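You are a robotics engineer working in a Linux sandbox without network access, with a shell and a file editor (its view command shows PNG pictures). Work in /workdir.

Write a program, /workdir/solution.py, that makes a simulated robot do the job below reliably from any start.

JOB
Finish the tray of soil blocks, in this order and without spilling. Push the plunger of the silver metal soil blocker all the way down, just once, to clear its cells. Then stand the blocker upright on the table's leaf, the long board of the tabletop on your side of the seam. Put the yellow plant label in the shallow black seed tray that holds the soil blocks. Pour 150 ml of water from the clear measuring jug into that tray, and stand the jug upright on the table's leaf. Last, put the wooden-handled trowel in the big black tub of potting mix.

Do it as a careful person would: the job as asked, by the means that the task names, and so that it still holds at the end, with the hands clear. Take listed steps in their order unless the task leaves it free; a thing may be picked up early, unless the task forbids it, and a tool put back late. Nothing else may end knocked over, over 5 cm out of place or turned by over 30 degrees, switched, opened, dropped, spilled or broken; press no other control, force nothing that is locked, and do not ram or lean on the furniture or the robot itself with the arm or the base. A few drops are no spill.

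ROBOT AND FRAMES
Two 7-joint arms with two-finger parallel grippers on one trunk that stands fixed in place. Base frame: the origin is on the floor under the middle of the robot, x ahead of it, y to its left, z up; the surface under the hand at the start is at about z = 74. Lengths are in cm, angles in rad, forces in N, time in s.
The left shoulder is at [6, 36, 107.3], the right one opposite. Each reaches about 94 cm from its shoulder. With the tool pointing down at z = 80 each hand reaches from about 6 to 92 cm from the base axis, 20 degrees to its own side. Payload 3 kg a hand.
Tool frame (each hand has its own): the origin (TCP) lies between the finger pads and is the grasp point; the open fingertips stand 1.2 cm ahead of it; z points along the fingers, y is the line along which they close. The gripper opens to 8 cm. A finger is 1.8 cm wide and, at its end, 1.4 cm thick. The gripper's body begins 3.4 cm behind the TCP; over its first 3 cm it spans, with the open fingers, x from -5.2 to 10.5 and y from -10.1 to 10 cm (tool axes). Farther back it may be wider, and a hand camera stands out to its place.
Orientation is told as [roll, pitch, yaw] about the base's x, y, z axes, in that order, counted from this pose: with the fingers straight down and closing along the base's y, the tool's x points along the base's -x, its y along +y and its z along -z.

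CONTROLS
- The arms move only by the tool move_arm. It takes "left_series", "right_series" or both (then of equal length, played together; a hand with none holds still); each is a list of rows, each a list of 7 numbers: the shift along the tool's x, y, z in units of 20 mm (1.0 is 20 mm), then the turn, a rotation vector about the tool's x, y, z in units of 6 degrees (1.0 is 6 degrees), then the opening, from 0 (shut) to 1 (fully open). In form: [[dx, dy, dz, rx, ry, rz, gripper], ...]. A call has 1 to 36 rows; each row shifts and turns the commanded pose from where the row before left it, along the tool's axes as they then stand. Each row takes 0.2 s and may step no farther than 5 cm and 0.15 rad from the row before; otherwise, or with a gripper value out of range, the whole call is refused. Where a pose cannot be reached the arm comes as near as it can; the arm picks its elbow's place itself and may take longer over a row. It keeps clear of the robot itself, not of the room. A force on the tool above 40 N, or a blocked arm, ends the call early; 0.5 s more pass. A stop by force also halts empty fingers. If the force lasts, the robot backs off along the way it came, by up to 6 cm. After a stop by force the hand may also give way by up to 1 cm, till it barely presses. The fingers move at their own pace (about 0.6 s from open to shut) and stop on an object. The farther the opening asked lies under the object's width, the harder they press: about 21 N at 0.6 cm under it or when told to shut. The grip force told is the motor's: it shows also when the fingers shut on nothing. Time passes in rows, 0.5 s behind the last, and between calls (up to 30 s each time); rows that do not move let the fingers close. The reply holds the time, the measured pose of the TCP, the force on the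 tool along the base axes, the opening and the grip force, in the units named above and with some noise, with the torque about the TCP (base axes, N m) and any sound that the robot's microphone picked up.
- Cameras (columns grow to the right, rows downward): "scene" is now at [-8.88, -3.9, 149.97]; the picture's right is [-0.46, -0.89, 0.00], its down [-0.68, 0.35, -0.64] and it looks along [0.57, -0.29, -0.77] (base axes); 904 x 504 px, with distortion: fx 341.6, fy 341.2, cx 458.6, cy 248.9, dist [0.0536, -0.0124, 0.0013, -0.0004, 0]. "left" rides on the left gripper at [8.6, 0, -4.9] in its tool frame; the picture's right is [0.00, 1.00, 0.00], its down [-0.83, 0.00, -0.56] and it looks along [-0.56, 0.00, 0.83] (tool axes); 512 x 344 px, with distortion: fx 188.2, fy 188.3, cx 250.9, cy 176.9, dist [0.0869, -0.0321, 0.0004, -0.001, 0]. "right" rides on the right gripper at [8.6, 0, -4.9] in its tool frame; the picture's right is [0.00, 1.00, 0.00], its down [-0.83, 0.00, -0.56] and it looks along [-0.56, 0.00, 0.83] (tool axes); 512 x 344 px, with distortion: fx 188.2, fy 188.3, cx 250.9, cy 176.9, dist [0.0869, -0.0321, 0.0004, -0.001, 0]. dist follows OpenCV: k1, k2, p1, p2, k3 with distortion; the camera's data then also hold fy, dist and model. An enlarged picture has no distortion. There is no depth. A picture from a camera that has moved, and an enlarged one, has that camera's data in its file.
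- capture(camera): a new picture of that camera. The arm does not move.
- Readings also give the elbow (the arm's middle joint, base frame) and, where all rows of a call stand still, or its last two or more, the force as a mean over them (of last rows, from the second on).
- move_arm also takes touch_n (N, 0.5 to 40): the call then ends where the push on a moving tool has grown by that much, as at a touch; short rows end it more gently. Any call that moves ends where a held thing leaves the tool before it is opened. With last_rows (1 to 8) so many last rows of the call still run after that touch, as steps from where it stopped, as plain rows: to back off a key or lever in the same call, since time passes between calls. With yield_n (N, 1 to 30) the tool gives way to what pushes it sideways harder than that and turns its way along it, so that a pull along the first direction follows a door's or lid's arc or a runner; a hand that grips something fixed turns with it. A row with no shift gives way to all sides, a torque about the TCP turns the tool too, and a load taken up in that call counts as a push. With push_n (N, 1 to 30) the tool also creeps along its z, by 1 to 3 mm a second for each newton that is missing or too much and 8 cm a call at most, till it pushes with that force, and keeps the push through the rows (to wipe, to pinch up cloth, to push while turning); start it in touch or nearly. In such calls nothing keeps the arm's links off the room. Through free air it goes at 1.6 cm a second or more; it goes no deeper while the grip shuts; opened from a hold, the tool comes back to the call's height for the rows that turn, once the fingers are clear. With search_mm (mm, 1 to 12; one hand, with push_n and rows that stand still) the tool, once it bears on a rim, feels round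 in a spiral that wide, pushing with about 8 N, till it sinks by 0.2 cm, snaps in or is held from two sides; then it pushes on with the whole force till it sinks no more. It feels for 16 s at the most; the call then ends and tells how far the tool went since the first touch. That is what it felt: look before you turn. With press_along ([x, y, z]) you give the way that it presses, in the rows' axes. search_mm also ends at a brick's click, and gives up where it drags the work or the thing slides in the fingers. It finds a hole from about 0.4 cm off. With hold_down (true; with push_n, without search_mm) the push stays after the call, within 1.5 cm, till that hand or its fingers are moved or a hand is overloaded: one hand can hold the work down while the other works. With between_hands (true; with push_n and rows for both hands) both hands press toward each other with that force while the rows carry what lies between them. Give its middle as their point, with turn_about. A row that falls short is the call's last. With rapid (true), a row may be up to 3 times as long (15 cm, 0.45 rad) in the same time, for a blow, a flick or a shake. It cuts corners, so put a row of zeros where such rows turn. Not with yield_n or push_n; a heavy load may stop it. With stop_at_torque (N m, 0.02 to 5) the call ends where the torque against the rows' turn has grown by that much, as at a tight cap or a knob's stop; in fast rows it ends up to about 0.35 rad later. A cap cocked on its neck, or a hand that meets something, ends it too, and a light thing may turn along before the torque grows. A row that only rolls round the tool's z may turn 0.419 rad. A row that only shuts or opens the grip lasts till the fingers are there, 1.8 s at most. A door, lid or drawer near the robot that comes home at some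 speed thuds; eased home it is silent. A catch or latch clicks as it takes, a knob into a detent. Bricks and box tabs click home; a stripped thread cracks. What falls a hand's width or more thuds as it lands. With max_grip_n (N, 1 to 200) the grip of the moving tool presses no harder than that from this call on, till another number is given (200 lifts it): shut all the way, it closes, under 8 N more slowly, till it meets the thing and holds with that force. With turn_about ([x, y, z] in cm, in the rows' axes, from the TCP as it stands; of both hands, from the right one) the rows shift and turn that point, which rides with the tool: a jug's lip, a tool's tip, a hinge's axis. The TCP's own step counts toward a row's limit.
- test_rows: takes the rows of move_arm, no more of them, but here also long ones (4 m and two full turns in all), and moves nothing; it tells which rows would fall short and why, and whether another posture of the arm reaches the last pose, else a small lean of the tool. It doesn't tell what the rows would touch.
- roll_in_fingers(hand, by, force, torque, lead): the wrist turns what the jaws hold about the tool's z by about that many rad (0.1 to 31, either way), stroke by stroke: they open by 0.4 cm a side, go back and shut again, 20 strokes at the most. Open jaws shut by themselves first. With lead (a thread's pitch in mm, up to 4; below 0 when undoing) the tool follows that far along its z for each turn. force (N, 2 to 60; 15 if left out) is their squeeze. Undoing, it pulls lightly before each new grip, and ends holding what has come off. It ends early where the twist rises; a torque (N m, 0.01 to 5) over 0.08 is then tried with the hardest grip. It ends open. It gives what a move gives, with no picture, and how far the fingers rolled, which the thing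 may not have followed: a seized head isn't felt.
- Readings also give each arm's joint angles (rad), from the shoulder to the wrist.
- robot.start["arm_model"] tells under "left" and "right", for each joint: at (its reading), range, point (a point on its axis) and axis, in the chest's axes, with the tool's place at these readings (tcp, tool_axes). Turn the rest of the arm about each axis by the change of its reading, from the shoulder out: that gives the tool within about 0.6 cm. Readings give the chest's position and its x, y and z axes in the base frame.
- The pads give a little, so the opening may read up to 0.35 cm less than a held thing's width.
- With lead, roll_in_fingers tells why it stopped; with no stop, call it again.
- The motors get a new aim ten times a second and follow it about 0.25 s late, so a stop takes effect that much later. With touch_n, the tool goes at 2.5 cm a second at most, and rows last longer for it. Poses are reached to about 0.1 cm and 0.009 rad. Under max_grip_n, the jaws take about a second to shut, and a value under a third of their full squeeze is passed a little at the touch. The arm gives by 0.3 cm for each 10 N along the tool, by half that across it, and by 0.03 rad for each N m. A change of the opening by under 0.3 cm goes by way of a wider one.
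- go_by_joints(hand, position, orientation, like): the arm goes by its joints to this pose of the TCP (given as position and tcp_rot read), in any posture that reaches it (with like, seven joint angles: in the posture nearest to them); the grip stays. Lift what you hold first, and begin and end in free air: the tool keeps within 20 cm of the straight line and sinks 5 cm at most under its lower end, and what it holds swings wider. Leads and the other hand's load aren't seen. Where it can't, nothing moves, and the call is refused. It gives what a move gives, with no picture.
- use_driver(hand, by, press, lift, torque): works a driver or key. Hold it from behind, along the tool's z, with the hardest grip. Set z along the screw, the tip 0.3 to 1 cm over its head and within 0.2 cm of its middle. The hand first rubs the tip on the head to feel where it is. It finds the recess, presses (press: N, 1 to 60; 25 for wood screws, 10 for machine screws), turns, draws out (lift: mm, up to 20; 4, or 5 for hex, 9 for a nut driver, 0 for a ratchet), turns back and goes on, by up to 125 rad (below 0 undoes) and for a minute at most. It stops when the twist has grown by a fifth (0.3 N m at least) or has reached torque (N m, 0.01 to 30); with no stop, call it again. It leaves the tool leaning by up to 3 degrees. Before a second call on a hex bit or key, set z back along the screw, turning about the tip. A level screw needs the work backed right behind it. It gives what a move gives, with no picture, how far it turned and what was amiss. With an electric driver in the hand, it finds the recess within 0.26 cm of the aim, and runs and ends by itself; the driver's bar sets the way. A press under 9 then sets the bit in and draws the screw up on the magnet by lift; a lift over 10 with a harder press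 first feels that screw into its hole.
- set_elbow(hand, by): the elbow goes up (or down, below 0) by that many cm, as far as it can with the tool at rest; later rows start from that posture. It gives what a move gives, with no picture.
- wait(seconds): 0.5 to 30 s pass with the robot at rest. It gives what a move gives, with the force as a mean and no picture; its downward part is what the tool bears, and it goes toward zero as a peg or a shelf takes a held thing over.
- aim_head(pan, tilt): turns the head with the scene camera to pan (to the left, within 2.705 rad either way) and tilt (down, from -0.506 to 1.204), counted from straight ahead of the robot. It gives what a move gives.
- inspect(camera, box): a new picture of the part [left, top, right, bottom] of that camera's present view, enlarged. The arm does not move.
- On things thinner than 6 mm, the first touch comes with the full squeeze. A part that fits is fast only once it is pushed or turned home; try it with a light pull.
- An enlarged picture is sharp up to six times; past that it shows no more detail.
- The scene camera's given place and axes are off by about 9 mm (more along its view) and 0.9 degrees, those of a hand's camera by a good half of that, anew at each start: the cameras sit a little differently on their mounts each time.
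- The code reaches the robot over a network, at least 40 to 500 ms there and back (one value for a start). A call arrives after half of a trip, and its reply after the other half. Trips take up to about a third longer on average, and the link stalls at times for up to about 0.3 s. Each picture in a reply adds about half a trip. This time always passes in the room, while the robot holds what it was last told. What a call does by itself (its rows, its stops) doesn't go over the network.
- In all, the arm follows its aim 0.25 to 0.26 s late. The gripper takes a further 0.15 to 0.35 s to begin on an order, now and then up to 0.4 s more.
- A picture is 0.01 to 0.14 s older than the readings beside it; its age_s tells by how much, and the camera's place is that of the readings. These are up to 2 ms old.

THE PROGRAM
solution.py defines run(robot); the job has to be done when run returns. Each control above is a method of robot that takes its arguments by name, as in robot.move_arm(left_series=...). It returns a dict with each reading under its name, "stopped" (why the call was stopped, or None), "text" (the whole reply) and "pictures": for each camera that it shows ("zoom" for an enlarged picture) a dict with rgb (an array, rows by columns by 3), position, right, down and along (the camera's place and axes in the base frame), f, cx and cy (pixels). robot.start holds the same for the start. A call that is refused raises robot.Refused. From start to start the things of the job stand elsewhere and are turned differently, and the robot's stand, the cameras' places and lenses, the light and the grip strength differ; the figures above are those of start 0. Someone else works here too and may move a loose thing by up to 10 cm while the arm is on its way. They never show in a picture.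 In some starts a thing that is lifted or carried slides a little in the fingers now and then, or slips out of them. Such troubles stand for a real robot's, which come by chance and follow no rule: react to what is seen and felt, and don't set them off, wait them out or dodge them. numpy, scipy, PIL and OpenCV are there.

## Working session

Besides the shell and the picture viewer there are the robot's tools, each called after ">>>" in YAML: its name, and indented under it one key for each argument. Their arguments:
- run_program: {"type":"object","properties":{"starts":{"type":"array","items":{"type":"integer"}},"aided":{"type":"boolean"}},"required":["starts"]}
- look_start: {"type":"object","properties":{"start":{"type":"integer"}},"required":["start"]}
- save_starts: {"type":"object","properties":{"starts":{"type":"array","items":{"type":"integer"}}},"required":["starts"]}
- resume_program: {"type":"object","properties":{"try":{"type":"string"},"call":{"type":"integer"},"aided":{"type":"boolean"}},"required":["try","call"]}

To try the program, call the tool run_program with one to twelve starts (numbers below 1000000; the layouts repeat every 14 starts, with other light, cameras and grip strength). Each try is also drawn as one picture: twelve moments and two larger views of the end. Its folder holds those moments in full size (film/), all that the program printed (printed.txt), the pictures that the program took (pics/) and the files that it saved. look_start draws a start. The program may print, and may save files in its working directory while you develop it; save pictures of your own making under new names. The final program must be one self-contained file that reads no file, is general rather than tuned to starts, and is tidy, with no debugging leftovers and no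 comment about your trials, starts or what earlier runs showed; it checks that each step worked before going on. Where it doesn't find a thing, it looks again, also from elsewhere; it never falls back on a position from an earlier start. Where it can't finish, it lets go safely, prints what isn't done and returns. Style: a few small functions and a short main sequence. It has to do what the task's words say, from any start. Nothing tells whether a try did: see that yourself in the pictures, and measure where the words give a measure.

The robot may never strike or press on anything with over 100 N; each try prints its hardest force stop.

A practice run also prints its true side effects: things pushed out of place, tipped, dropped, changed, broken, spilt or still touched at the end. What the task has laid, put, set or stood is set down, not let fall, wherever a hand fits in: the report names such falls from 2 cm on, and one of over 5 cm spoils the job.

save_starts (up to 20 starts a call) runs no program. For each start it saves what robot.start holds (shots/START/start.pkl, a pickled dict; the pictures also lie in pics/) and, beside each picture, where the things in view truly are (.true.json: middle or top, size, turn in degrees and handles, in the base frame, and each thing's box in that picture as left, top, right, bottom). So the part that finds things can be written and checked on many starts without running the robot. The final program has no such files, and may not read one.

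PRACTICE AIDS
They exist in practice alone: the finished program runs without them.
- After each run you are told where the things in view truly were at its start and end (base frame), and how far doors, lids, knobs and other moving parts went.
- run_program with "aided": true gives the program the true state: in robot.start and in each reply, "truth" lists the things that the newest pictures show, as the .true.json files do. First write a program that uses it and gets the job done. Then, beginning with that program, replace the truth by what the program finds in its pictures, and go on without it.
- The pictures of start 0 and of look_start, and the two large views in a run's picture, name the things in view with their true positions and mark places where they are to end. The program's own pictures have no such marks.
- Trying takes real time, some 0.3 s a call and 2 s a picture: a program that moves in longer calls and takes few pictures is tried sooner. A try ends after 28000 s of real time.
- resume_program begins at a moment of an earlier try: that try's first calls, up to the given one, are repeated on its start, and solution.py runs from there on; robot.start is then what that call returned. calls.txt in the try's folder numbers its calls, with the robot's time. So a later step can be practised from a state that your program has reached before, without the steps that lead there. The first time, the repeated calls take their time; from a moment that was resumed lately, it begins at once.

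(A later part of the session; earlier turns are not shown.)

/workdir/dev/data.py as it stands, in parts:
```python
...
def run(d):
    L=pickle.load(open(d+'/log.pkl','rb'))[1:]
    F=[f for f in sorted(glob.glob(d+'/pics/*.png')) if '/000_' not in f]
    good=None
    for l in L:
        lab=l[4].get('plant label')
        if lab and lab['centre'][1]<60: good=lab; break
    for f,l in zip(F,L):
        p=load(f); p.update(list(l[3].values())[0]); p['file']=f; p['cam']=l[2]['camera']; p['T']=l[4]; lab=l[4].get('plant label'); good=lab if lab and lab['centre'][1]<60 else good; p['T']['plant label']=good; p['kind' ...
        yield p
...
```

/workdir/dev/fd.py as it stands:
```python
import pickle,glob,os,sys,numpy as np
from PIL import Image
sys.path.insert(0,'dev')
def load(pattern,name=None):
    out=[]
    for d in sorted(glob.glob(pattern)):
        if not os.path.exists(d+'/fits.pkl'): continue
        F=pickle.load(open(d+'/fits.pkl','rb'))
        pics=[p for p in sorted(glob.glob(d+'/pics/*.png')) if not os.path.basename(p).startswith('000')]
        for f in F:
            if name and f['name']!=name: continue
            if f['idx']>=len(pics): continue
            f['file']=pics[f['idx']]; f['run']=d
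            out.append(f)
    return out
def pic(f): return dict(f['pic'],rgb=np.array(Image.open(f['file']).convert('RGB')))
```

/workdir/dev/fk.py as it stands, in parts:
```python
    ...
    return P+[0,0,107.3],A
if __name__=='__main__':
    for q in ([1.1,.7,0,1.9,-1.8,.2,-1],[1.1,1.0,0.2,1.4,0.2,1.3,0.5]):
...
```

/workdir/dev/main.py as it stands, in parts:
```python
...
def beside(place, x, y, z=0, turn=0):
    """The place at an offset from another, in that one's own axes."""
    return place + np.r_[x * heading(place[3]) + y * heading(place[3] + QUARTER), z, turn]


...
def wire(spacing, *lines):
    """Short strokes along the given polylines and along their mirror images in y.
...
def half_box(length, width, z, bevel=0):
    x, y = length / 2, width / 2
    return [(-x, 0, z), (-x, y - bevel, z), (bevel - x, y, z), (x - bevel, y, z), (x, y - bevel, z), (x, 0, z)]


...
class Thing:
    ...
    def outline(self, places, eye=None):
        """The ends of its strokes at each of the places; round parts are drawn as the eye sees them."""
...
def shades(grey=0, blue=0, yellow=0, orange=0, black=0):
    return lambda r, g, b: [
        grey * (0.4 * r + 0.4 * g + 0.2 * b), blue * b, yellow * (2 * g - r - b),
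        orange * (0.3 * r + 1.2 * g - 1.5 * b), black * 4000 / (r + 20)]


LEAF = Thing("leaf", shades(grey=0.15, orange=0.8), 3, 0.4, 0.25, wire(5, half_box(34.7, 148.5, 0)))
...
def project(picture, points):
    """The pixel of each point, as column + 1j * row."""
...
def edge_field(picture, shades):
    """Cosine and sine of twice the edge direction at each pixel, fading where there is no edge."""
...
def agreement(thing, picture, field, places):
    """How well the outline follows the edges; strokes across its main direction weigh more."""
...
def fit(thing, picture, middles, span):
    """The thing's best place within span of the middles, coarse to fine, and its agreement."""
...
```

View /workdir/runs/031_start145/film.png

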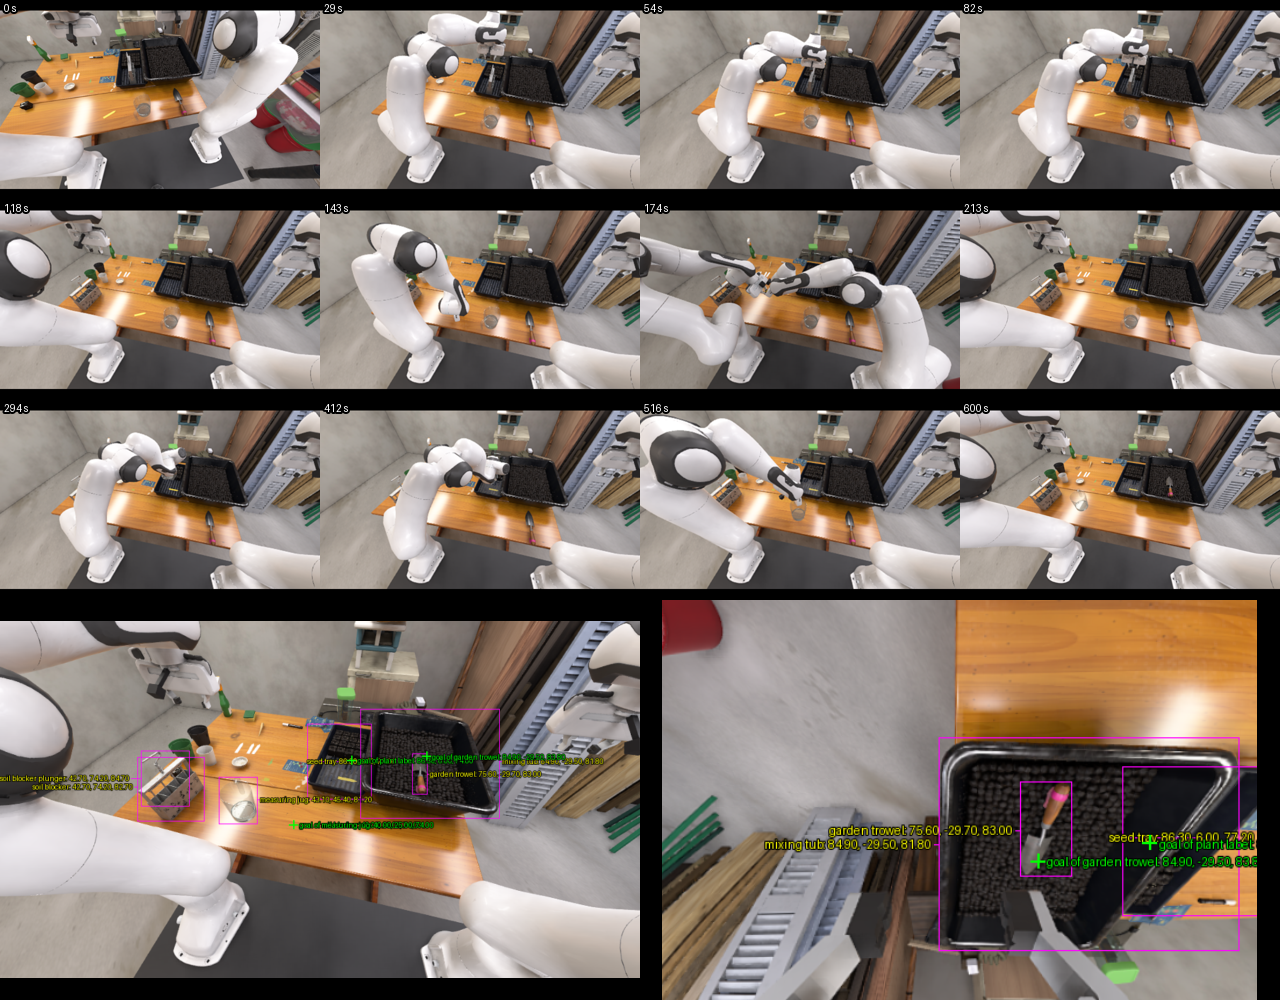

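```bash
cd /workdir; cp dev/main.py solution.py; python3 -m pyflakes solution.py 2>/dev/null; awk 'length>120' solution.py
```

```text
BY_EDGES_ASLANT = [Grip(LABEL, 0, 0.4, 1.7, 0, turn + skew, 0.6, 0.75) for turn in (0, np.pi) for skew in (-0.6, 0, 0.6)]
```

>>> run_program:
  starts: [154,155,156,157,158,159,160,161,162,163,164,165]

```text
start 154: the program ran to its end; ended at 640 s after 185 calls; force stops 0; side effects: none; picture: runs/032_start154/film.png
truly, at the start (base frame, cm): soil blocker plunger middle [69.4, 1.8, 85.1], slid to -0.0 (shut 0.0, open 5.3); soil blocker middle [69.3, 1.8, 83.2], turned -180.0 degrees; table leaf top [35.0, 20.0, 74.0], turned -180.0 degrees; plant label middle [27.6, 17.9, 74.1], turned -97.0 degrees; seed tray middle [81.3, 1.0, 77.2], turned 176.0 degrees; measuring jug middle [35.0, -6.6, 81.2], turned -108.0 degrees; garden trowel middle [33.1, -34.7, 74.6], turned -90.0 degrees; mixing tub middle [79.9, -34.5, 81.8], turned 178.0 degrees
truly, at the end (base frame, cm): soil blocker plunger middle [35.7, 66.5, 84.7], slid to -0.0 (shut 0.0, open 5.3); soil blocker middle [35.6, 66.5, 82.7], turned 179.0 degrees; table leaf top [35.0, 20.0, 74.0], turned -180.0 degrees; seed tray middle [81.3, 1.0, 77.2], turned 176.0 degrees; measuring jug middle [36.9, 37.8, 81.2], turned 28.0 degrees; garden trowel middle [70.3, -34.8, 82.9], turned -93.0 degrees; mixing tub middle [79.9, -34.5, 81.8], turned 178.0 degrees
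truly, parts that move: soil blocker plunger slides from 0 (shut) to 53 (open) mm: -0 at the start, -0 to 53 on the way, -0 at the end
All done.

start 155: the program ran to its end; ended at 686 s after 191 calls; force stops 0; side effects: none; picture: runs/032_start155/film.png
truly, at the start (base frame, cm): soil blocker plunger middle [74.4, 6.8, 85.1], slid to -0.0 (shut 0.0, open 5.3); soil blocker middle [74.3, 6.8, 83.2], turned -180.0 degrees; table leaf top [40.0, 25.0, 74.0], turned 180.0 degrees; plant label middle [43.2, 42.0, 74.1], turned 59.0 degrees; seed tray middle [86.3, 6.0, 77.2], turned 176.0 degrees; measuring jug middle [32.8, -16.0, 81.2], turned 171.0 degrees; garden trowel middle [38.1, -29.7, 74.6], turned -90.0 degrees; mixing tub middle [84.9, -29.5, 81.8], turned 178.0 degrees
truly, at the end (base frame, cm): soil blocker plunger middle [41.9, 70.1, 84.7], slid to -0.0 (shut 0.0, open 5.3); soil blocker middle [41.9, 70.1, 82.7], turned 179.0 degrees; table leaf top [40.0, 25.0, 74.0], turned 180.0 degrees; seed tray middle [86.3, 6.0, 77.2], turned 176.0 degrees; measuring jug middle [42.7, 41.4, 81.2], turned 32.0 degrees; garden trowel middle [75.6, -29.1, 83.0], turned -91.0 degrees; mixing tub middle [84.9, -29.5, 81.8], turned 178.0 degrees
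truly, parts that move: soil blocker plunger slides from 0 (shut) to 53 (open) mm: -0 at the start, -0 to 53 on the way, -0 at the end
All done.

start 156: the program ran to its end; ended at 632 s after 164 calls; force stops 0; side effects: none; picture: runs/032_start156/film.png
truly, at the start (base frame, cm): soil blocker plunger middle [74.4, 11.8, 85.1], slid to -0.0 (shut 0.0, open 5.3); soil blocker middle [74.3, 11.8, 83.2], turned -180.0 degrees; table leaf top [40.0, 30.0, 74.0], turned 180.0 degrees; plant label middle [42.5, 42.6, 74.1], turned -55.0 degrees; seed tray middle [86.3, 11.0, 77.2], turned 176.0 degrees; measuring jug middle [33.1, -7.5, 81.2], turned 0.0 degrees; garden trowel middle [38.1, -24.7, 74.6], turned -90.0 degrees; mixing tub middle [84.9, -24.5, 81.8], turned 178.0 degrees
truly, at the end (base frame, cm): soil blocker plunger middle [38.5, 75.0, 84.7], slid to -0.0 (shut 0.0, open 5.3); soil blocker middle [38.4, 75.0, 82.7], turned -180.0 degrees; table leaf top [40.0, 30.0, 74.0], turned 180.0 degrees; seed tray middle [86.3, 11.0, 77.2], turned 176.0 degrees; measuring jug middle [39.9, 46.3, 81.2], turned 34.0 degrees; garden trowel middle [75.8, -24.0, 83.0], turned -91.0 degrees; mixing tub middle [84.9, -24.5, 81.8], turned 178.0 degrees
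truly, parts that move: soil blocker plunger slides from 0 (shut) to 53 (open) mm: -0 at the start, -0 to 53 on the way, -0 at the end
All done.

start 157: the program ran to its end; ended at 646 s after 181 calls; force stops 0; side effects: none; picture: runs/032_start157/film.png
truly, at the start (base frame, cm): soil blocker plunger middle [69.4, 11.8, 85.1], slid to -0.0 (shut 0.0, open 5.3); soil blocker middle [69.3, 11.8, 83.2], turned -180.0 degrees; table leaf top [35.0, 30.0, 74.0], turned 180.0 degrees; plant label middle [31.2, 12.2, 74.1], turned -89.0 degrees; seed tray middle [81.3, 11.0, 77.2], turned 176.0 degrees; measuring jug middle [28.9, -9.2, 81.2], turned -40.0 degrees; garden trowel middle [33.1, -24.7, 74.6], turned -90.0 degrees; mixing tub middle [79.9, -24.5, 81.8], turned 178.0 degrees
truly, at the end (base frame, cm): soil blocker plunger middle [37.1, 75.8, 84.7], slid to -0.0 (shut 0.0, open 5.3); soil blocker middle [37.0, 75.8, 82.7], turned 179.0 degrees; table leaf top [35.0, 30.0, 74.0], turned 180.0 degrees; seed tray middle [81.3, 11.0, 77.2], turned 176.0 degrees; measuring jug middle [38.3, 47.0, 81.2], turned 31.0 degrees; garden trowel middle [70.6, -24.6, 82.9], turned -92.0 degrees; mixing tub middle [79.9, -24.5, 81.8], turned 178.0 degrees
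truly, parts that move: soil blocker plunger slides from 0 (shut) to 53 (open) mm: -0 at the start, -0 to 53 on the way, -0 at the end
lay_label: the label is no longer under the fingers
All done.

start 158: the program ran to its end; ended at 648 s after 185 calls; force stops 1, the hardest at 40 N; side effects: none; picture: runs/032_start158/film.png
truly, at the start (base frame, cm): soil blocker plunger middle [69.4, 11.8, 85.1], slid to -0.0 (shut 0.0, open 5.3); soil blocker middle [69.3, 11.8, 83.2], turned -180.0 degrees; table leaf top [35.0, 30.0, 74.0], turned 180.0 degrees; plant label middle [39.9, 41.8, 74.1], turned 127.0 degrees; seed tray middle [81.3, 11.0, 77.2], turned 176.0 degrees; measuring jug middle [32.5, 14.4, 81.2], turned 21.0 degrees; garden trowel middle [33.1, -24.7, 74.6], turned -90.0 degrees; mixing tub middle [79.9, -24.5, 81.8], turned 178.0 degrees
truly, at the end (base frame, cm): soil blocker plunger middle [35.9, 75.7, 84.7], slid to -0.0 (shut 0.0, open 5.3); soil blocker middle [35.9, 75.7, 82.7], turned 180.0 degrees; table leaf top [35.0, 30.0, 74.0], turned 180.0 degrees; seed tray middle [81.4, 11.0, 77.2], turned 176.0 degrees; measuring jug middle [37.2, 46.7, 81.2], turned 35.0 degrees; garden trowel middle [70.7, -24.3, 82.9], turned -92.0 degrees; mixing tub middle [79.9, -24.5, 81.8], turned 178.0 degrees
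truly, parts that move: soil blocker plunger slides from 0 (shut) to 53 (open) mm: -0 at the start, -0 to 53 on the way, -0 at the end
lay_label: the fingers missed the label
All done.

start 159: the program ran to its end; ended at 658 s after 194 calls; force stops 0; side effects: none; picture: runs/032_start159/film.png
truly, at the start (base frame, cm): soil blocker plunger middle [74.4, 6.8, 85.1], slid to -0.0 (shut 0.0, open 5.3); soil blocker middle [74.3, 6.8, 83.2], turned -180.0 degrees; table leaf top [40.0, 25.0, 74.0], turned 180.0 degrees; plant label middle [37.6, 27.0, 74.1], turned 118.0 degrees; seed tray middle [86.3, 6.0, 77.2], turned 176.0 degrees; measuring jug middle [33.0, 1.7, 81.2], turned 143.0 degrees; garden trowel middle [38.1, -29.7, 74.6], turned -90.0 degrees; mixing tub middle [84.9, -29.5, 81.8], turned 178.0 degrees
truly, at the end (base frame, cm): soil blocker plunger middle [41.3, 71.4, 84.7], slid to -0.0 (shut 0.0, open 5.3); soil blocker middle [41.2, 71.4, 82.7], turned 178.0 degrees; table leaf top [40.0, 25.0, 74.0], turned 180.0 degrees; seed tray middle [86.3, 5.9, 77.2], turned 176.0 degrees; measuring jug middle [41.5, 42.5, 81.2], turned 32.0 degrees; garden trowel middle [77.5, -29.6, 82.9], turned -91.0 degrees; mixing tub middle [84.9, -29.5, 81.8], turned 178.0 degrees
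truly, parts that move: soil blocker plunger slides from 0 (shut) to 53 (open) mm: -0 at the start, -0 to 53 on the way, -0 at the end
lay_label: the label is no longer under the fingers
All done.

start 160: the program ran to its end; ended at 623 s after 184 calls; force stops 0; side effects: none; picture: runs/032_start160/film.png
truly, at the start (base frame, cm): soil blocker plunger middle [74.4, 11.8, 85.1], slid to -0.0 (shut 0.0, open 5.3); soil blocker middle [74.3, 11.8, 83.2], turned -180.0 degrees; table leaf top [40.0, 30.0, 74.0], turned 180.0 degrees; plant label middle [35.2, 43.9, 74.1], turned -9.0 degrees; seed tray middle [86.3, 11.0, 77.2], turned 176.0 degrees; measuring jug middle [36.0, 1.4, 81.2], turned 68.0 degrees; garden trowel middle [38.1, -24.7, 74.6], turned -90.0 degrees; mixing tub middle [84.9, -24.5, 81.8], turned 178.0 degrees
truly, at the end (base frame, cm): soil blocker plunger middle [43.2, 75.9, 84.7], slid to -0.0 (shut 0.0, open 5.3); soil blocker middle [43.1, 75.9, 82.7], turned 170.0 degrees; table leaf top [40.0, 30.0, 74.0], turned 180.0 degrees; seed tray middle [86.3, 11.0, 77.2], turned 176.0 degrees; measuring jug middle [44.7, 47.0, 81.2], turned 30.0 degrees; garden trowel middle [75.6, -24.4, 83.0], turned -92.0 degrees; mixing tub middle [84.9, -24.5, 81.8], turned 178.0 degrees
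truly, parts that move: soil blocker plunger slides from 0 (shut) to 53 (open) mm: -0 at the start, -0 to 53 on the way, -0 at the end
All done.

start 161: the program ran to its end; ended at 667 s after 196 calls; force stops 2, the hardest at 40 N; side effects: none; picture: runs/032_start161/film.png
truly, at the start (base frame, cm): soil blocker plunger middle [69.4, 11.8, 85.1], slid to -0.0 (shut 0.0, open 5.3); soil blocker middle [69.3, 11.8, 83.2], turned -180.0 degrees; table leaf top [35.0, 30.0, 74.0], turned -180.0 degrees; plant label middle [48.1, 33.3, 74.1], turned 174.0 degrees; seed tray middle [81.3, 11.0, 77.2], turned 176.0 degrees; measuring jug middle [29.2, -9.1, 81.2], turned -10.0 degrees; garden trowel middle [33.1, -24.7, 74.6], turned -90.0 degrees; mixing tub middle [79.9, -24.5, 81.8], turned 178.0 degrees
truly, at the end (base frame, cm): soil blocker plunger middle [34.8, 77.7, 84.7], slid to -0.0 (shut 0.0, open 5.3); soil blocker middle [34.7, 77.7, 82.7], turned 179.0 degrees; table leaf top [35.0, 30.0, 74.0], turned -180.0 degrees; plant label middle [67.5, 7.8, 74.5], turned 86.0 degrees; seed tray middle [81.3, 11.0, 77.2], turned 176.0 degrees; measuring jug middle [35.8, 48.9, 81.2], turned 30.0 degrees; garden trowel middle [70.8, -23.9, 83.0], turned -93.0 degrees; mixing tub middle [79.9, -24.5, 81.8], turned 178.0 degrees
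truly, parts that move: soil blocker plunger slides from 0 (shut) to 53 (open) mm: -0 at the start, -0 to 53 on the way, -0 at the end
lay_trowel: the fingers missed the trowel
lay_trowel: the fingers missed the trowel
All done.

start 162: the program ran to its end; ended at 640 s after 184 calls; force stops 0; side effects: none; picture: runs/032_start162/film.png
truly, at the start (base frame, cm): soil blocker plunger middle [69.4, 6.8, 85.1], slid to -0.0 (shut 0.0, open 5.3); soil blocker middle [69.3, 6.8, 83.2], turned -180.0 degrees; table leaf top [35.0, 25.0, 74.0], turned 180.0 degrees; plant label middle [36.8, 38.7, 74.1], turned -80.0 degrees; seed tray middle [81.3, 6.0, 77.2], turned 176.0 degrees; measuring jug middle [28.8, -15.7, 81.2], turned 98.0 degrees; garden trowel middle [33.1, -29.7, 74.6], turned -90.0 degrees; mixing tub middle [79.9, -29.5, 81.8], turned 178.0 degrees
truly, at the end (base frame, cm): soil blocker plunger middle [36.3, 70.7, 84.7], slid to -0.0 (shut 0.0, open 5.3); soil blocker middle [36.3, 70.7, 82.7], turned 179.0 degrees; table leaf top [35.0, 25.0, 74.0], turned 180.0 degrees; plant label middle [67.7, 2.8, 74.5], turned -96.0 degrees; seed tray middle [81.3, 6.0, 77.2], turned 176.0 degrees; measuring jug middle [36.9, 41.8, 81.2], turned 35.0 degrees; garden trowel middle [70.6, -29.4, 82.9], turned -92.0 degrees; mixing tub middle [79.9, -29.5, 81.8], turned 178.0 degrees
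truly, parts that move: soil blocker plunger slides from 0 (shut) to 53 (open) mm: -0 at the start, -0 to 53 on the way, -0 at the end; seed packet flap turns from 0 (shut) to 180 (open) degrees: 0 at the start, 0 to 0 on the way, 0 at the end
All done.

start 163: the program ran to its end; ended at 542 s after 161 calls; force stops 1, the hardest at 40 N; side effects: soil blocker tipped; picture: runs/032_start163/film.png
truly, at the start (base frame, cm): soil blocker plunger middle [69.4, 11.8, 85.1], slid to -0.0 (shut 0.0, open 5.3); soil blocker middle [69.3, 11.8, 83.2], turned -180.0 degrees; table leaf top [35.0, 30.0, 74.0], turned 180.0 degrees; plant label middle [42.2, 26.1, 74.1], turned -116.0 degrees; seed tray middle [81.3, 11.0, 77.2], turned 176.0 degrees; measuring jug middle [32.4, -8.9, 81.2], turned -59.0 degrees; garden trowel middle [33.1, -24.7, 74.6], turned -90.0 degrees; mixing tub middle [79.9, -24.5, 81.8], turned 178.0 degrees
truly, at the end (base frame, cm): soil blocker plunger middle [39.7, 81.9, 76.7], slid to -0.0 (shut 0.0, open 5.3); soil blocker middle [39.3, 80.0, 76.7], turned 171.0 degrees; table leaf top [35.0, 30.0, 74.0], turned 180.0 degrees; seed tray middle [81.3, 11.0, 77.2], turned 176.0 degrees; measuring jug middle [35.8, 17.6, 81.2], turned 29.0 degrees; garden trowel middle [70.6, -24.3, 82.9], turned -91.0 degrees; mixing tub middle [79.9, -24.5, 81.8], turned 178.0 degrees
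truly, parts that move: soil blocker plunger slides from 0 (shut) to 53 (open) mm: -0 at the start, -0 to 53 on the way, -0 at the end
stand_blocker: the blocker slipped out
All done.

start 164: the program ran to its end; ended at 620 s after 164 calls; force stops 0; side effects: none; picture: runs/032_start164/film.png
truly, at the start (base frame, cm): soil blocker plunger middle [69.4, 16.8, 85.1], slid to -0.0 (shut 0.0, open 5.3); soil blocker middle [69.3, 16.8, 83.2], turned -180.0 degrees; table leaf top [35.0, 35.0, 74.0], turned -180.0 degrees; plant label middle [36.5, 47.3, 74.1], turned -179.0 degrees; seed tray middle [81.3, 16.0, 77.2], turned 176.0 degrees; measuring jug middle [27.6, 7.2, 81.2], turned -103.0 degrees; garden trowel middle [33.1, -19.7, 74.6], turned -90.0 degrees; mixing tub middle [79.9, -19.5, 81.8], turned 178.0 degrees
truly, at the end (base frame, cm): soil blocker plunger middle [35.1, 78.6, 84.7], slid to -0.0 (shut 0.0, open 5.3); soil blocker middle [35.0, 78.6, 82.7], turned -180.0 degrees; table leaf top [35.0, 35.0, 74.0], turned -180.0 degrees; seed tray middle [81.3, 16.0, 77.2], turned 176.0 degrees; measuring jug middle [36.4, 49.7, 81.2], turned 33.0 degrees; garden trowel middle [70.9, -19.3, 83.0], turned -91.0 degrees; mixing tub middle [79.9, -19.5, 81.8], turned 178.0 degrees
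truly, parts that move: soil blocker plunger slides from 0 (shut) to 53 (open) mm: -0 at the start, -0 to 53 on the way, -0 at the end
All done.

start 165: the program ran to its end; ended at 716 s after 226 calls; force stops 0; side effects: none; picture: runs/032_start165/film.png
truly, at the start (base frame, cm): soil blocker plunger middle [69.4, 21.8, 85.1], slid to -0.0 (shut 0.0, open 5.3); soil blocker middle [69.3, 21.8, 83.2], turned -180.0 degrees; table leaf top [35.0, 40.0, 74.0], turned -180.0 degrees; plant label middle [22.7, 23.3, 74.1], turned 72.0 degrees; seed tray middle [81.3, 21.0, 77.2], turned 176.0 degrees; measuring jug middle [26.5, 1.3, 81.2], turned 121.0 degrees; garden trowel middle [33.1, -14.7, 74.6], turned -90.0 degrees; mixing tub middle [79.9, -14.5, 81.8], turned 178.0 degrees
truly, at the end (base frame, cm): soil blocker plunger middle [44.6, 85.4, 84.7], slid to -0.0 (shut 0.0, open 5.3); soil blocker middle [44.5, 85.4, 82.7], turned 177.0 degrees; table leaf top [35.0, 40.0, 74.0], turned -180.0 degrees; seed tray middle [81.3, 21.0, 77.2], turned 176.0 degrees; measuring jug middle [45.0, 56.4, 81.2], turned 31.0 degrees; garden trowel middle [70.7, -14.2, 83.0], turned -92.0 degrees; mixing tub middle [79.9, -14.5, 81.8], turned 178.0 degrees
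truly, parts that move: soil blocker plunger slides from 0 (shut) to 53 (open) mm: -0 at the start, -0 to 53 on the way, -0 at the end
lay_label: the label is no longer under the fingers
All done.
```

```bash
cd /workdir; sed -n 30,52p runs/032_start163/calls.txt | cut -c1-200; ls runs/032_start163/pics | head -60 | tr '\n' ' '; cat mont.py
```

```text
30 68.8 s move_arm
31 76.6 s move_arm
32 80.4 s move_arm
33 80.4 s capture
34 82.5 s move_arm
35 84.4 s move_arm
36 86.2 s move_arm
37 86.3 s test_rows
38 94.0 s move_arm
39 97.3 s move_arm
40 99.3 s move_arm
41 101.1 s move_arm
42 102.4 s move_arm
43 104.6 s move_arm
44 105.6 s go_by_joints
45 106.7 s aim_head
46 106.7 s capture
47 108.7 s aim_head
48 108.8 s capture
49 113.7 s move_arm
50 113.7 s capture
51 114.3 s test_rows
52 119.9 s move_arm
000_left.json 000_left.png 000_right.json 000_right.png 000_scene.json 000_scene.png 006_left.json 006_left.png 007_right.json 007_right.png 009_scene.json 009_scene.png 013_left.json 013_left.png 020_left.json 020_left.png 032_scene.json 032_scene.png 036_left.json 036_left.png 042_left.json 042_left.png 059_scene.json 059_scene.png 061_scene.json 061_scene.png 063_left.json 063_left.png 067_left.json 067_left.png 073_left.json 073_left.png 102_left.json 102_left.png 107_scene.json 107_scene.png 111_left.json 111_left.png 117_left.json 117_left.png 125_left.json 125_left.png 166_left.json 166_left.png 170_scene.json 170_scene.png 172_right.json 172_right.png 175_right.json 175_right.png 181_right.json 181_right.png 193_right.json 193_right.png import sys
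from PIL import Image
# usage: mont.py out cols scale files...
out,cols,scale=sys.argv[1],int(sys.argv[2]),float(sys.argv[3])
ims=[Image.open(f).convert('RGB') for f in sys.argv[4:]]
ims=[i.resize((int(i.width*scale),int(i.height*scale)),Image.LANCZOS) for i in ims]
w=max(i.width for i in ims);h=max(i.height for i in ims)
M=Image.new('RGB',(w*cols,h*((len(ims)+cols-1)//cols)))
for k,i in enumerate(ims): M.paste(i,((k%cols)*w,(k//cols)*h))
M.save(out)
```

View /workdir/runs/032_start163/film.png

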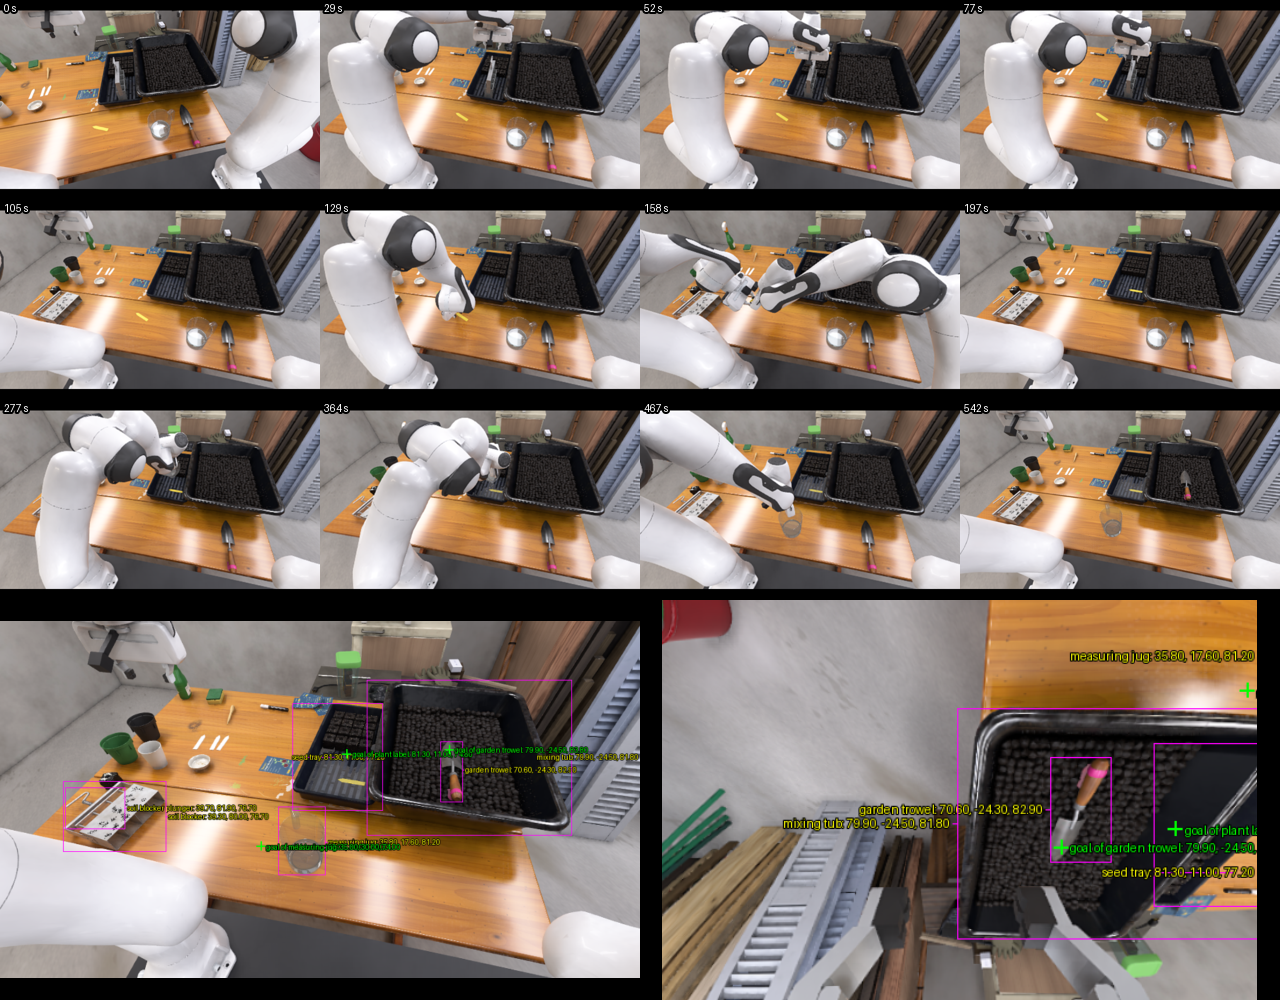

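```bash
cd /workdir; python3 - <<'E'
from PIL import Image
a=Image.open('runs/032_start163/pics/059_scene.png').convert('RGB')
b=Image.open('runs/032_start163/pics/036_left.png').convert('RGB')
c=Image.open('runs/032_start163/pics/042_left.png').convert('RGB')
import glob
d=Image.open(sorted(glob.glob('runs/032_start162/pics/*_scene.png'))[3]).convert('RGB')
M=Image.new('RGB',(1280,900))
M.paste(a.crop((150,130,370,290)).resize((640,465),Image.LANCZOS),(0,0))
M.paste(d.crop((150,130,370,290)).resize((640,465),Image.LANCZOS),(640,0))
M.paste(b.resize((640,430)),(0,470)); M.paste(c.resize((640,430)),(640,470))
M.save('/tmp/a.png')
E
```

```text
(no output)
```

View /tmp/a.png

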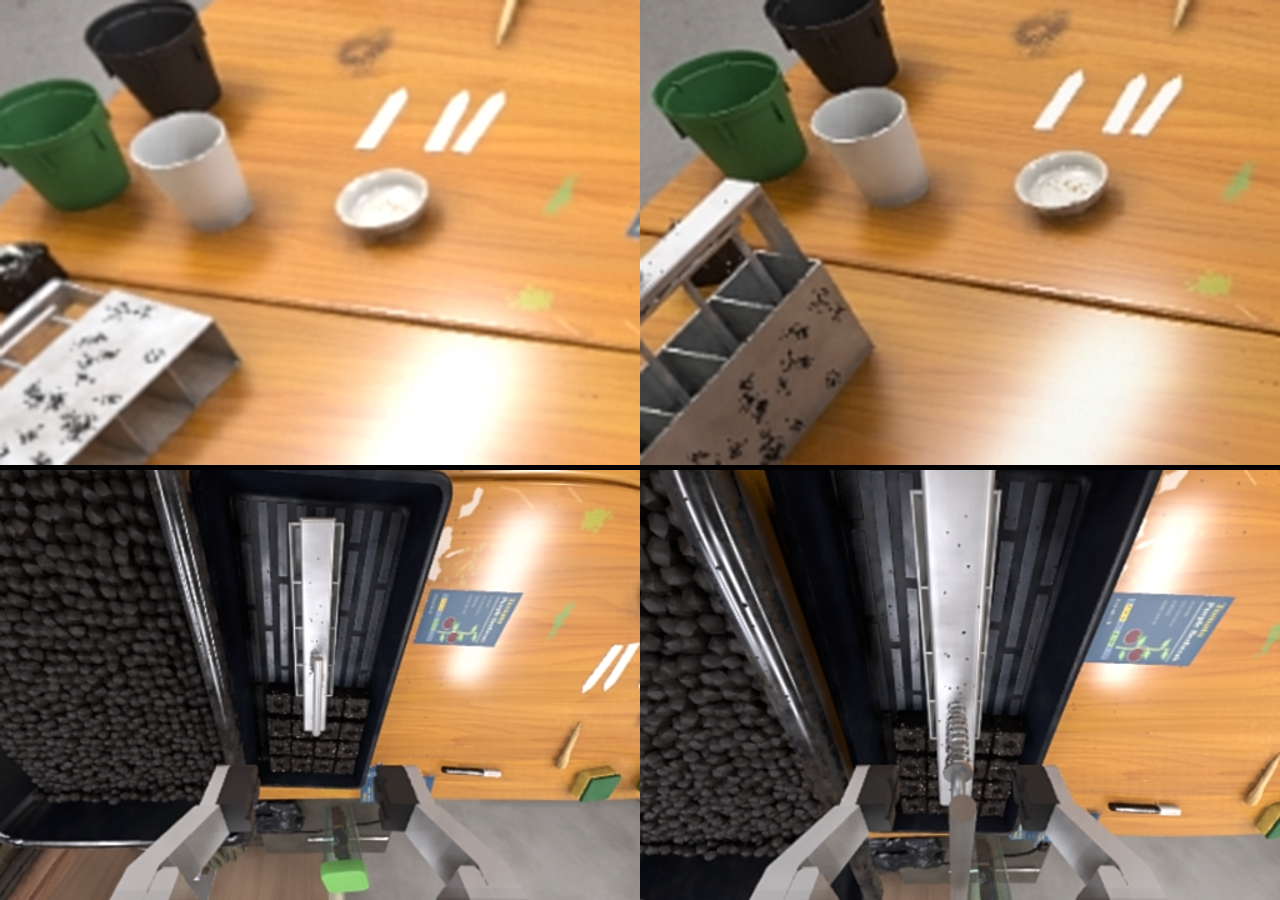

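```bash
cd /workdir; cat dev/k3.py; cat runs/032_start165/pics/009_scene.json | head -c 700; echo; cat > dev/u.py <<'E'
import sys,json,glob,numpy as np,cv2
from PIL import Image
sys.path.insert(0,'dev')
from main import *
np.set_printoptions(precision=2,suppress=True,linewidth=200)
def load(f):
    j=json.load(open(f[:-4]+'.json')); p={k:(np.array(v) if isinstance(v,list) else v) for k,v in j.items()}
    p['rgb']=np.array(Image.open(f).convert('RGB')); return p
def draw(p,items,s=1):
    im=cv2.resize(p['rgb'],None,fx=s,fy=s,interpolation=cv2.INTER_CUBIC)
    for t,pl,c in items:
        for z in project(p,t.outline(pl,p['position']))[0].mean(-1): cv2.circle(im,(int((z.real+.5)*s),int((z.imag+.5)*s)),2,c,-1)
    return im
E
python3 - <<'E'
import sys; sys.path.insert(0,'dev')
from u import *
T={154:(35,20),155:(40,25),156:(40,30),157:(35,30),158:(35,30),159:(40,25),160:(40,30),161:(35,30),162:(35,25),163:(35,30),164:(35,35),165:(35,40)}
for n,t in T.items():
    p=load(sorted(glob.glob(f'runs/032_start{n}/pics/*_scene.png'))[1])
    pl,s=fit(LEAF,p,np.array([40,0,74,0.]),(20,60,0,.4)); tr=np.r_[np.add(t,[2.25,-2]),74,0]
    pl2,s2=fit(LEAF,p,tr,(1,1,0,.02))
    print(n,pl-tr,round(s,2),pl2-tr,round(s2,2))
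    if n==165: Image.fromarray(draw(p,[(LEAF,pl,(255,0,0)),(LEAF,tr,(0,255,0))],1.4)).save('/tmp/a.png')
E
```

```text
import sys,time; sys.path.insert(0,'dev')
from fd import *
import main as M
np.set_printoptions(precision=2,suppress=True,linewidth=200)
name=sys.argv[1]; th=[t for t in M.AREAS if t.name==name][0]; R={}
for pat in sys.argv[2:]:
  for f in load('runs/'+pat,name):
    p,s=M.fit(th,pic(f),f['middles'],f['span']); t=f['true']; per=2*np.pi if name in('jug','trowel') else np.pi
    e=np.r_[p[:2]-t[:2],np.degrees((p[3]-t[3]+per/2)%per-per/2)]
    if np.hypot(*e[:2])>4.5 or abs(e[2])>10: print(f['file'],f['who'],e,'%.2f'%s)
    else: R.setdefault(f['who'].split('/')[0] if f['who'][0]!='s' else f['who'],[]).append((s,*e))
for k,v in R.items(): v=np.array(v); print(k,len(v),'q',np.percentile(v[:,0],[0,50]),'mean',v[:,1:].mean(0),'max',abs(v[:,1:]).max(0))
{"position": [-7.91, 1.72, 150.24], "right": [0.1979, -0.9802, 0.0], "down": [-0.7354, -0.1485, -0.6612], "along": [0.6481, 0.1309, -0.7502], "f": 412.7, "cx": 458.6, "cy": 248.9, "fy": 412.3, "dist": [0.0536, -0.0124, 0.0013, -0.0004, 0], "model": "radial", "age_s": 0.033}
154 [-0.62  2.44  0.   -0.02] 0.45 [-0.66  2.44  0.   -0.02] 0.45
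155 [ 0.47  1.09  0.   -0.01] 0.51 [ 0.47  1.12  0.   -0.01] 0.51
156 [-2.25  1.06  0.   -0.01] 0.4 [-2.25  1.12  0.   -0.01] 0.4
157 [ 0.78  1.81  0.   -0.02] 0.43 [ 0.75  1.78  0.   -0.02] 0.44
158 [ 0.31  1.72  0.   -0.  ] 0.42 [ 0.28  1.78  0.   -0.  ] 0.42
159 [-0.84  2.31  0.   -0.03] 0.44 [-0.94  2.34  0.   -0.03] 0.44
160 [2.25 1.81 0.   0.  ] 0.4 [ 2.25  1.88  0.   -0.  ] 0.4
161 [-1.47  3.78  0.   -0.02] 0.37 [-1.5   3.75  0.   -0.02] 0.37
162 [-0.53  1.56  0.   -0.02] 0.4 [-0.47  1.5   0.   -0.02] 0.4
163 [-1.75 -3.72  0.    0.01] 0.38 [-1.69 -3.66  0.    0.01] 0.38
164 [-0.53 -0.47  0.    0.01] 0.47 [-0.56 -0.47  0.    0.01] 0.47
165 [ 7.34  1.28  0.   -0.04] 0.35 [ 1.12  1.22  0.   -0.02] 0.35
```

View /tmp/a.png

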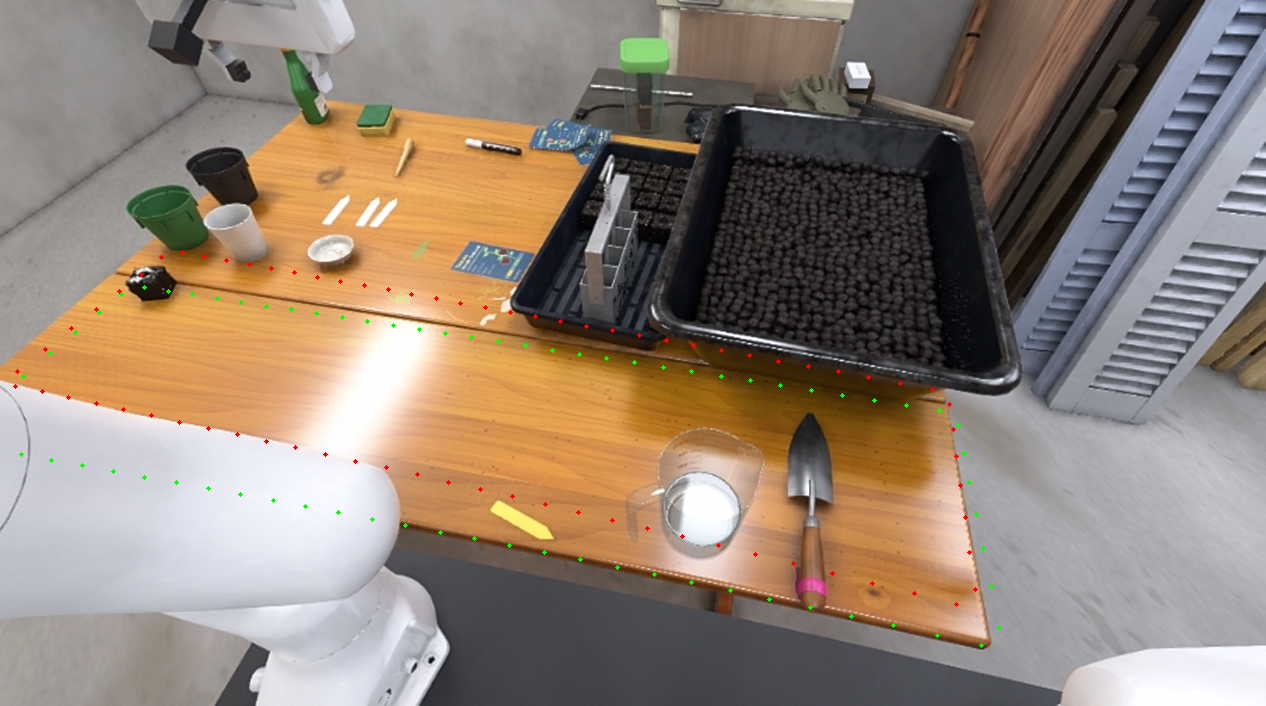

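```bash
cd /workdir; cat > dev/l1.py <<'E'
import sys,re; sys.path.insert(0,'dev')
from u import *
T={0:(35,20),1:(40,25),2:(40,30),3:(35,30),4:(35,30),5:(40,25),6:(40,30),7:(35,30),8:(35,25),9:(35,30),10:(35,35),11:(35,40)}
import pickle
D=[];seen=set()
for d in sorted(glob.glob('runs/0[123]*_start*'))[::-1]:
    n=int(d.split('start')[1])
    if n in seen or n<112: continue
    fs=sorted(glob.glob(d+'/pics/*_scene.png'))
    for f in fs[1:2]:
        p=load(f)
        if abs(p['along'][1]-.131)>.02 or int(f.split('/')[-1][:3])>12: continue
        if n%14 not in T:
            L=pickle.load(open(d+'/log.pkl','rb')); T[n%14]=tuple(L[-1][4]['table leaf']['top'][:2])
        seen.add(n); D.append((n,p,np.r_[np.add(T[n%14],[2.25,-2]),74,0]))
def test(th,span=(20,60,0,.4)):
    R=[]
    for n,p,tr in D:
        pl,s=fit(th,p,np.array([40,0,74,0.]),span); e=pl-tr
        end=beside(pl,0,46)-beside(tr,0,46)
        s2=max(fit(th,p,tr+[dx,0,0,0],(3,20,span[2],.1))[1] for dx in (12,-12))
        R.append((n,s,s2,*e,end[0]))
    R=np.array(R); print('q',np.percentile(R[:,1],[0,50]),'margin',np.sort(R[:,1]-R[:,2])[:4],'mean',R[:,3:].mean(0),'sd',R[:,3:].std(0),'max',abs(R[:,3:]).max(0)); print(R[(abs(R[:,3])>3.5)|(abs(R[:,4])>5)])
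if __name__=='__main__':
    print(len(D),T)
    for dep in range(88,112,2):
        th=Thing('t',LEAF.shades,3,.4,.25,wire(5,[(dep,0,0),(dep,74,0)]))
        v=[agreement(th,p,cv2.GaussianBlur(edge_field(p,th.shades),(0,0),1.5),tr)[0] for n,p,tr in D[:20]]
        print(dep,round(np.mean(v),2),end='; ')
    test(LEAF)
E
python3 dev/l1.py
```

```text
46 {0: (35, 20), 1: (40, 25), 2: (40, 30), 3: (35, 30), 4: (35, 30), 5: (40, 25), 6: (40, 30), 7: (35, 30), 8: (35, 25), 9: (35, 30), 10: (35, 35), 11: (35, 40), 13: (40.0, 25.0), 12: (35.0, 30.0)}
88 0.24; 90 0.13; 92 0.09; 94 0.05; 96 0.02; 98 0.01; 100 0.04; 102 0.09; 104 0.13; 106 0.15; 108 0.14; 110 0.12; q [0.34 0.41] margin [0.   0.02 0.02 0.03] mean [ 0.01  1.18  0.   -0.01  0.67] sd [1.59 2.2  0.   0.02 2.02] max [7.34 8.28 0.   0.05 9.35]
[[165.     0.35   0.35   7.34   1.28   0.    -0.04   9.35]
 [145.     0.41   0.25  -0.19   5.12   0.    -0.05   1.99]
 [143.     0.39   0.3    1.44   8.28   0.    -0.03   2.66]
 [120.     0.34   0.3    1.91   6.34   0.    -0.02   2.78]]
```

```bash
cd /workdir; cat > dev/l2.py <<'E'
import sys,re; sys.path.insert(0,'dev')
from l1 import *
F=[cv2.GaussianBlur(edge_field(p,LEAF.shades),(0,0),1.5) for n,p,tr in D]
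for dep in range(78,92,1):
    th=Thing('t',LEAF.shades,3,.4,.25,wire(5,[(dep,0,0),(dep,74,0)]))
    print(dep,round(np.mean([agreement(th,p,f,tr)[0] for f,(n,p,tr) in zip(F,D)]),2),end='; ')
print()
for y in range(70,80):
  for sg in (1,-1):
    th=Thing('t',LEAF.shades,3,.4,.25,[s*[1,sg,1,1,1] for s in wire(3,[(-15,y,0),(80 if sg>0 else 17,y,0)]) if s[0,1]>0])
    print(y*sg,round(np.mean([agreement(th,p,f,tr)[0] for f,(n,p,tr) in zip(F,D)]),2),end='; ')
print()
E
python3 dev/l2.py
```

```text
78 0.17; 79 0.18; 80 0.2; 81 0.21; 82 0.24; 83 0.26; 84 0.29; 85 0.3; 86 0.31; 87 0.29; 88 0.27; 89 0.23; 90 0.19; 91 0.15; 
70 -0.04; -70 0.03; 71 -0.0; -71 0.07; 72 0.04; -72 0.22; 73 0.09; -73 0.34; 74 0.14; -74 0.23; 75 0.18; -75 0.2; 76 0.19; -76 0.08; 77 0.17; -77 0.02; 78 0.11; -78 0.01; 79 0.05; -79 0.0; 
```

```bash
cd /workdir; cat > dev/l2.py <<'E'
import sys,re; sys.path.insert(0,'dev')
from l1 import *
rest=[(17.4,74.25,0),(86,74.25,0),(86,0,0)]
for name,sh,w in [
 ('far',LEAF.shades,wire(5,half_box(34.7,148.5,0),rest)),
 ('far orange only',shades(orange=.8),wire(5,half_box(34.7,148.5,0),rest)),
 ('far sparse',LEAF.shades,wire(5,half_box(34.7,148.5,0))+wire(9,rest)),
 ('far weak',shades(grey=.15,orange=.4),wire(5,half_box(34.7,148.5,0),rest)),
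 ]:
    print(name); test(Thing('leaf',sh,3,.4,.25,w))
E
python3 dev/l2.py
```

```text
far
q [0.24 0.33] margin [0.   0.   0.   0.02] mean [ 0.08  1.31  0.   -0.01  0.67] sd [1.95 2.99 0.   0.02 2.3 ] max [7.25 8.75 0.   0.05 9.13]
[[165.     0.26   0.24   7.25   1.19   0.    -0.04   9.13]
 [160.     0.28   0.28   2.06   6.59   0.     0.     2.06]
 [143.     0.24   0.2    1.16   8.75   0.    -0.02   1.91]
 [138.     0.26   0.18  -4.19  -2.59   0.     0.    -4.26]
 [133.     0.26   0.26   6.31   3.41   0.    -0.01   6.69]
 [113.     0.28   0.21  -1.31  -6.22   0.     0.01  -1.99]
 [120.     0.24   0.24   1.81   7.47   0.    -0.01   2.34]
 [116.     0.27   0.22   0.5    5.56   0.    -0.03   1.78]]
far orange only
q [0.23 0.32] margin [-0. -0.  0.  0.] mean [ 0.36  1.26  0.   -0.01  0.75] sd [2.65 2.91 0.   0.02 2.78] max [9.19 7.91 0.   0.05 9.04]
[[165.     0.24   0.24   7.16   0.91   0.    -0.04   9.04]
 [160.     0.28   0.28   9.19   6.03   0.     0.03   7.68]
 [143.     0.23   0.2    3.5    7.91   0.     0.02   2.75]
 [138.     0.26   0.18  -4.19  -2.59   0.     0.    -4.19]
 [133.     0.26   0.26   5.84   4.16   0.    -0.02   6.67]
 [126.     0.28   0.22   4.25  -0.47   0.     0.03   2.9 ]
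 [113.     0.27   0.21  -0.75  -5.66   0.    -0.    -0.6 ]
 [120.     0.24   0.24   6.97   7.19   0.    -0.01   7.42]
 [116.     0.26   0.21   0.41   5.66   0.    -0.03   1.76]]
far sparse
q [0.26 0.34] margin [0.01 0.01 0.02 0.03] mean [ 0.18  0.9   0.   -0.02  0.96] sd [1.81 2.65 0.   0.01 2.25] max [7.25 7.28 0.   0.05 9.21]
[[165.     0.29   0.25   7.25   1.28   0.    -0.04   9.21]
 [133.     0.29   0.28   5.56  -1.28   0.    -0.03   7.14]
 [113.     0.3    0.21  -1.31  -6.22   0.     0.02  -2.14]
 [120.     0.26   0.24   1.81   7.28   0.    -0.02   2.56]
 [116.     0.28   0.23   0.22   5.56   0.    -0.02   1.27]]
far weak
q [0.2  0.29] margin [0.   0.01 0.01 0.02] mean [ 0.18  1.04  0.   -0.01  0.72] sd [1.99 2.74 0.   0.01 2.31] max [7.34 7.91 0.   0.05 9.3 ]
[[165.     0.2    0.2    7.34   1.38   0.    -0.04   9.3 ]
 [160.     0.24   0.22   3.66   1.62   0.    -0.03   5.01]
 [143.     0.21   0.18   3.5    7.91   0.     0.02   2.75]
 [138.     0.2    0.16  -4.28  -2.5    0.     0.    -4.43]
 [133.     0.21   0.2    5.09   2.94   0.     0.     4.87]
 [113.     0.23   0.18  -1.22  -6.12   0.     0.01  -1.82]
 [120.     0.2    0.19   1.81   7.19   0.    -0.01   2.26]
 [116.     0.23   0.17   0.59   5.38   0.    -0.03   1.8 ]]
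```

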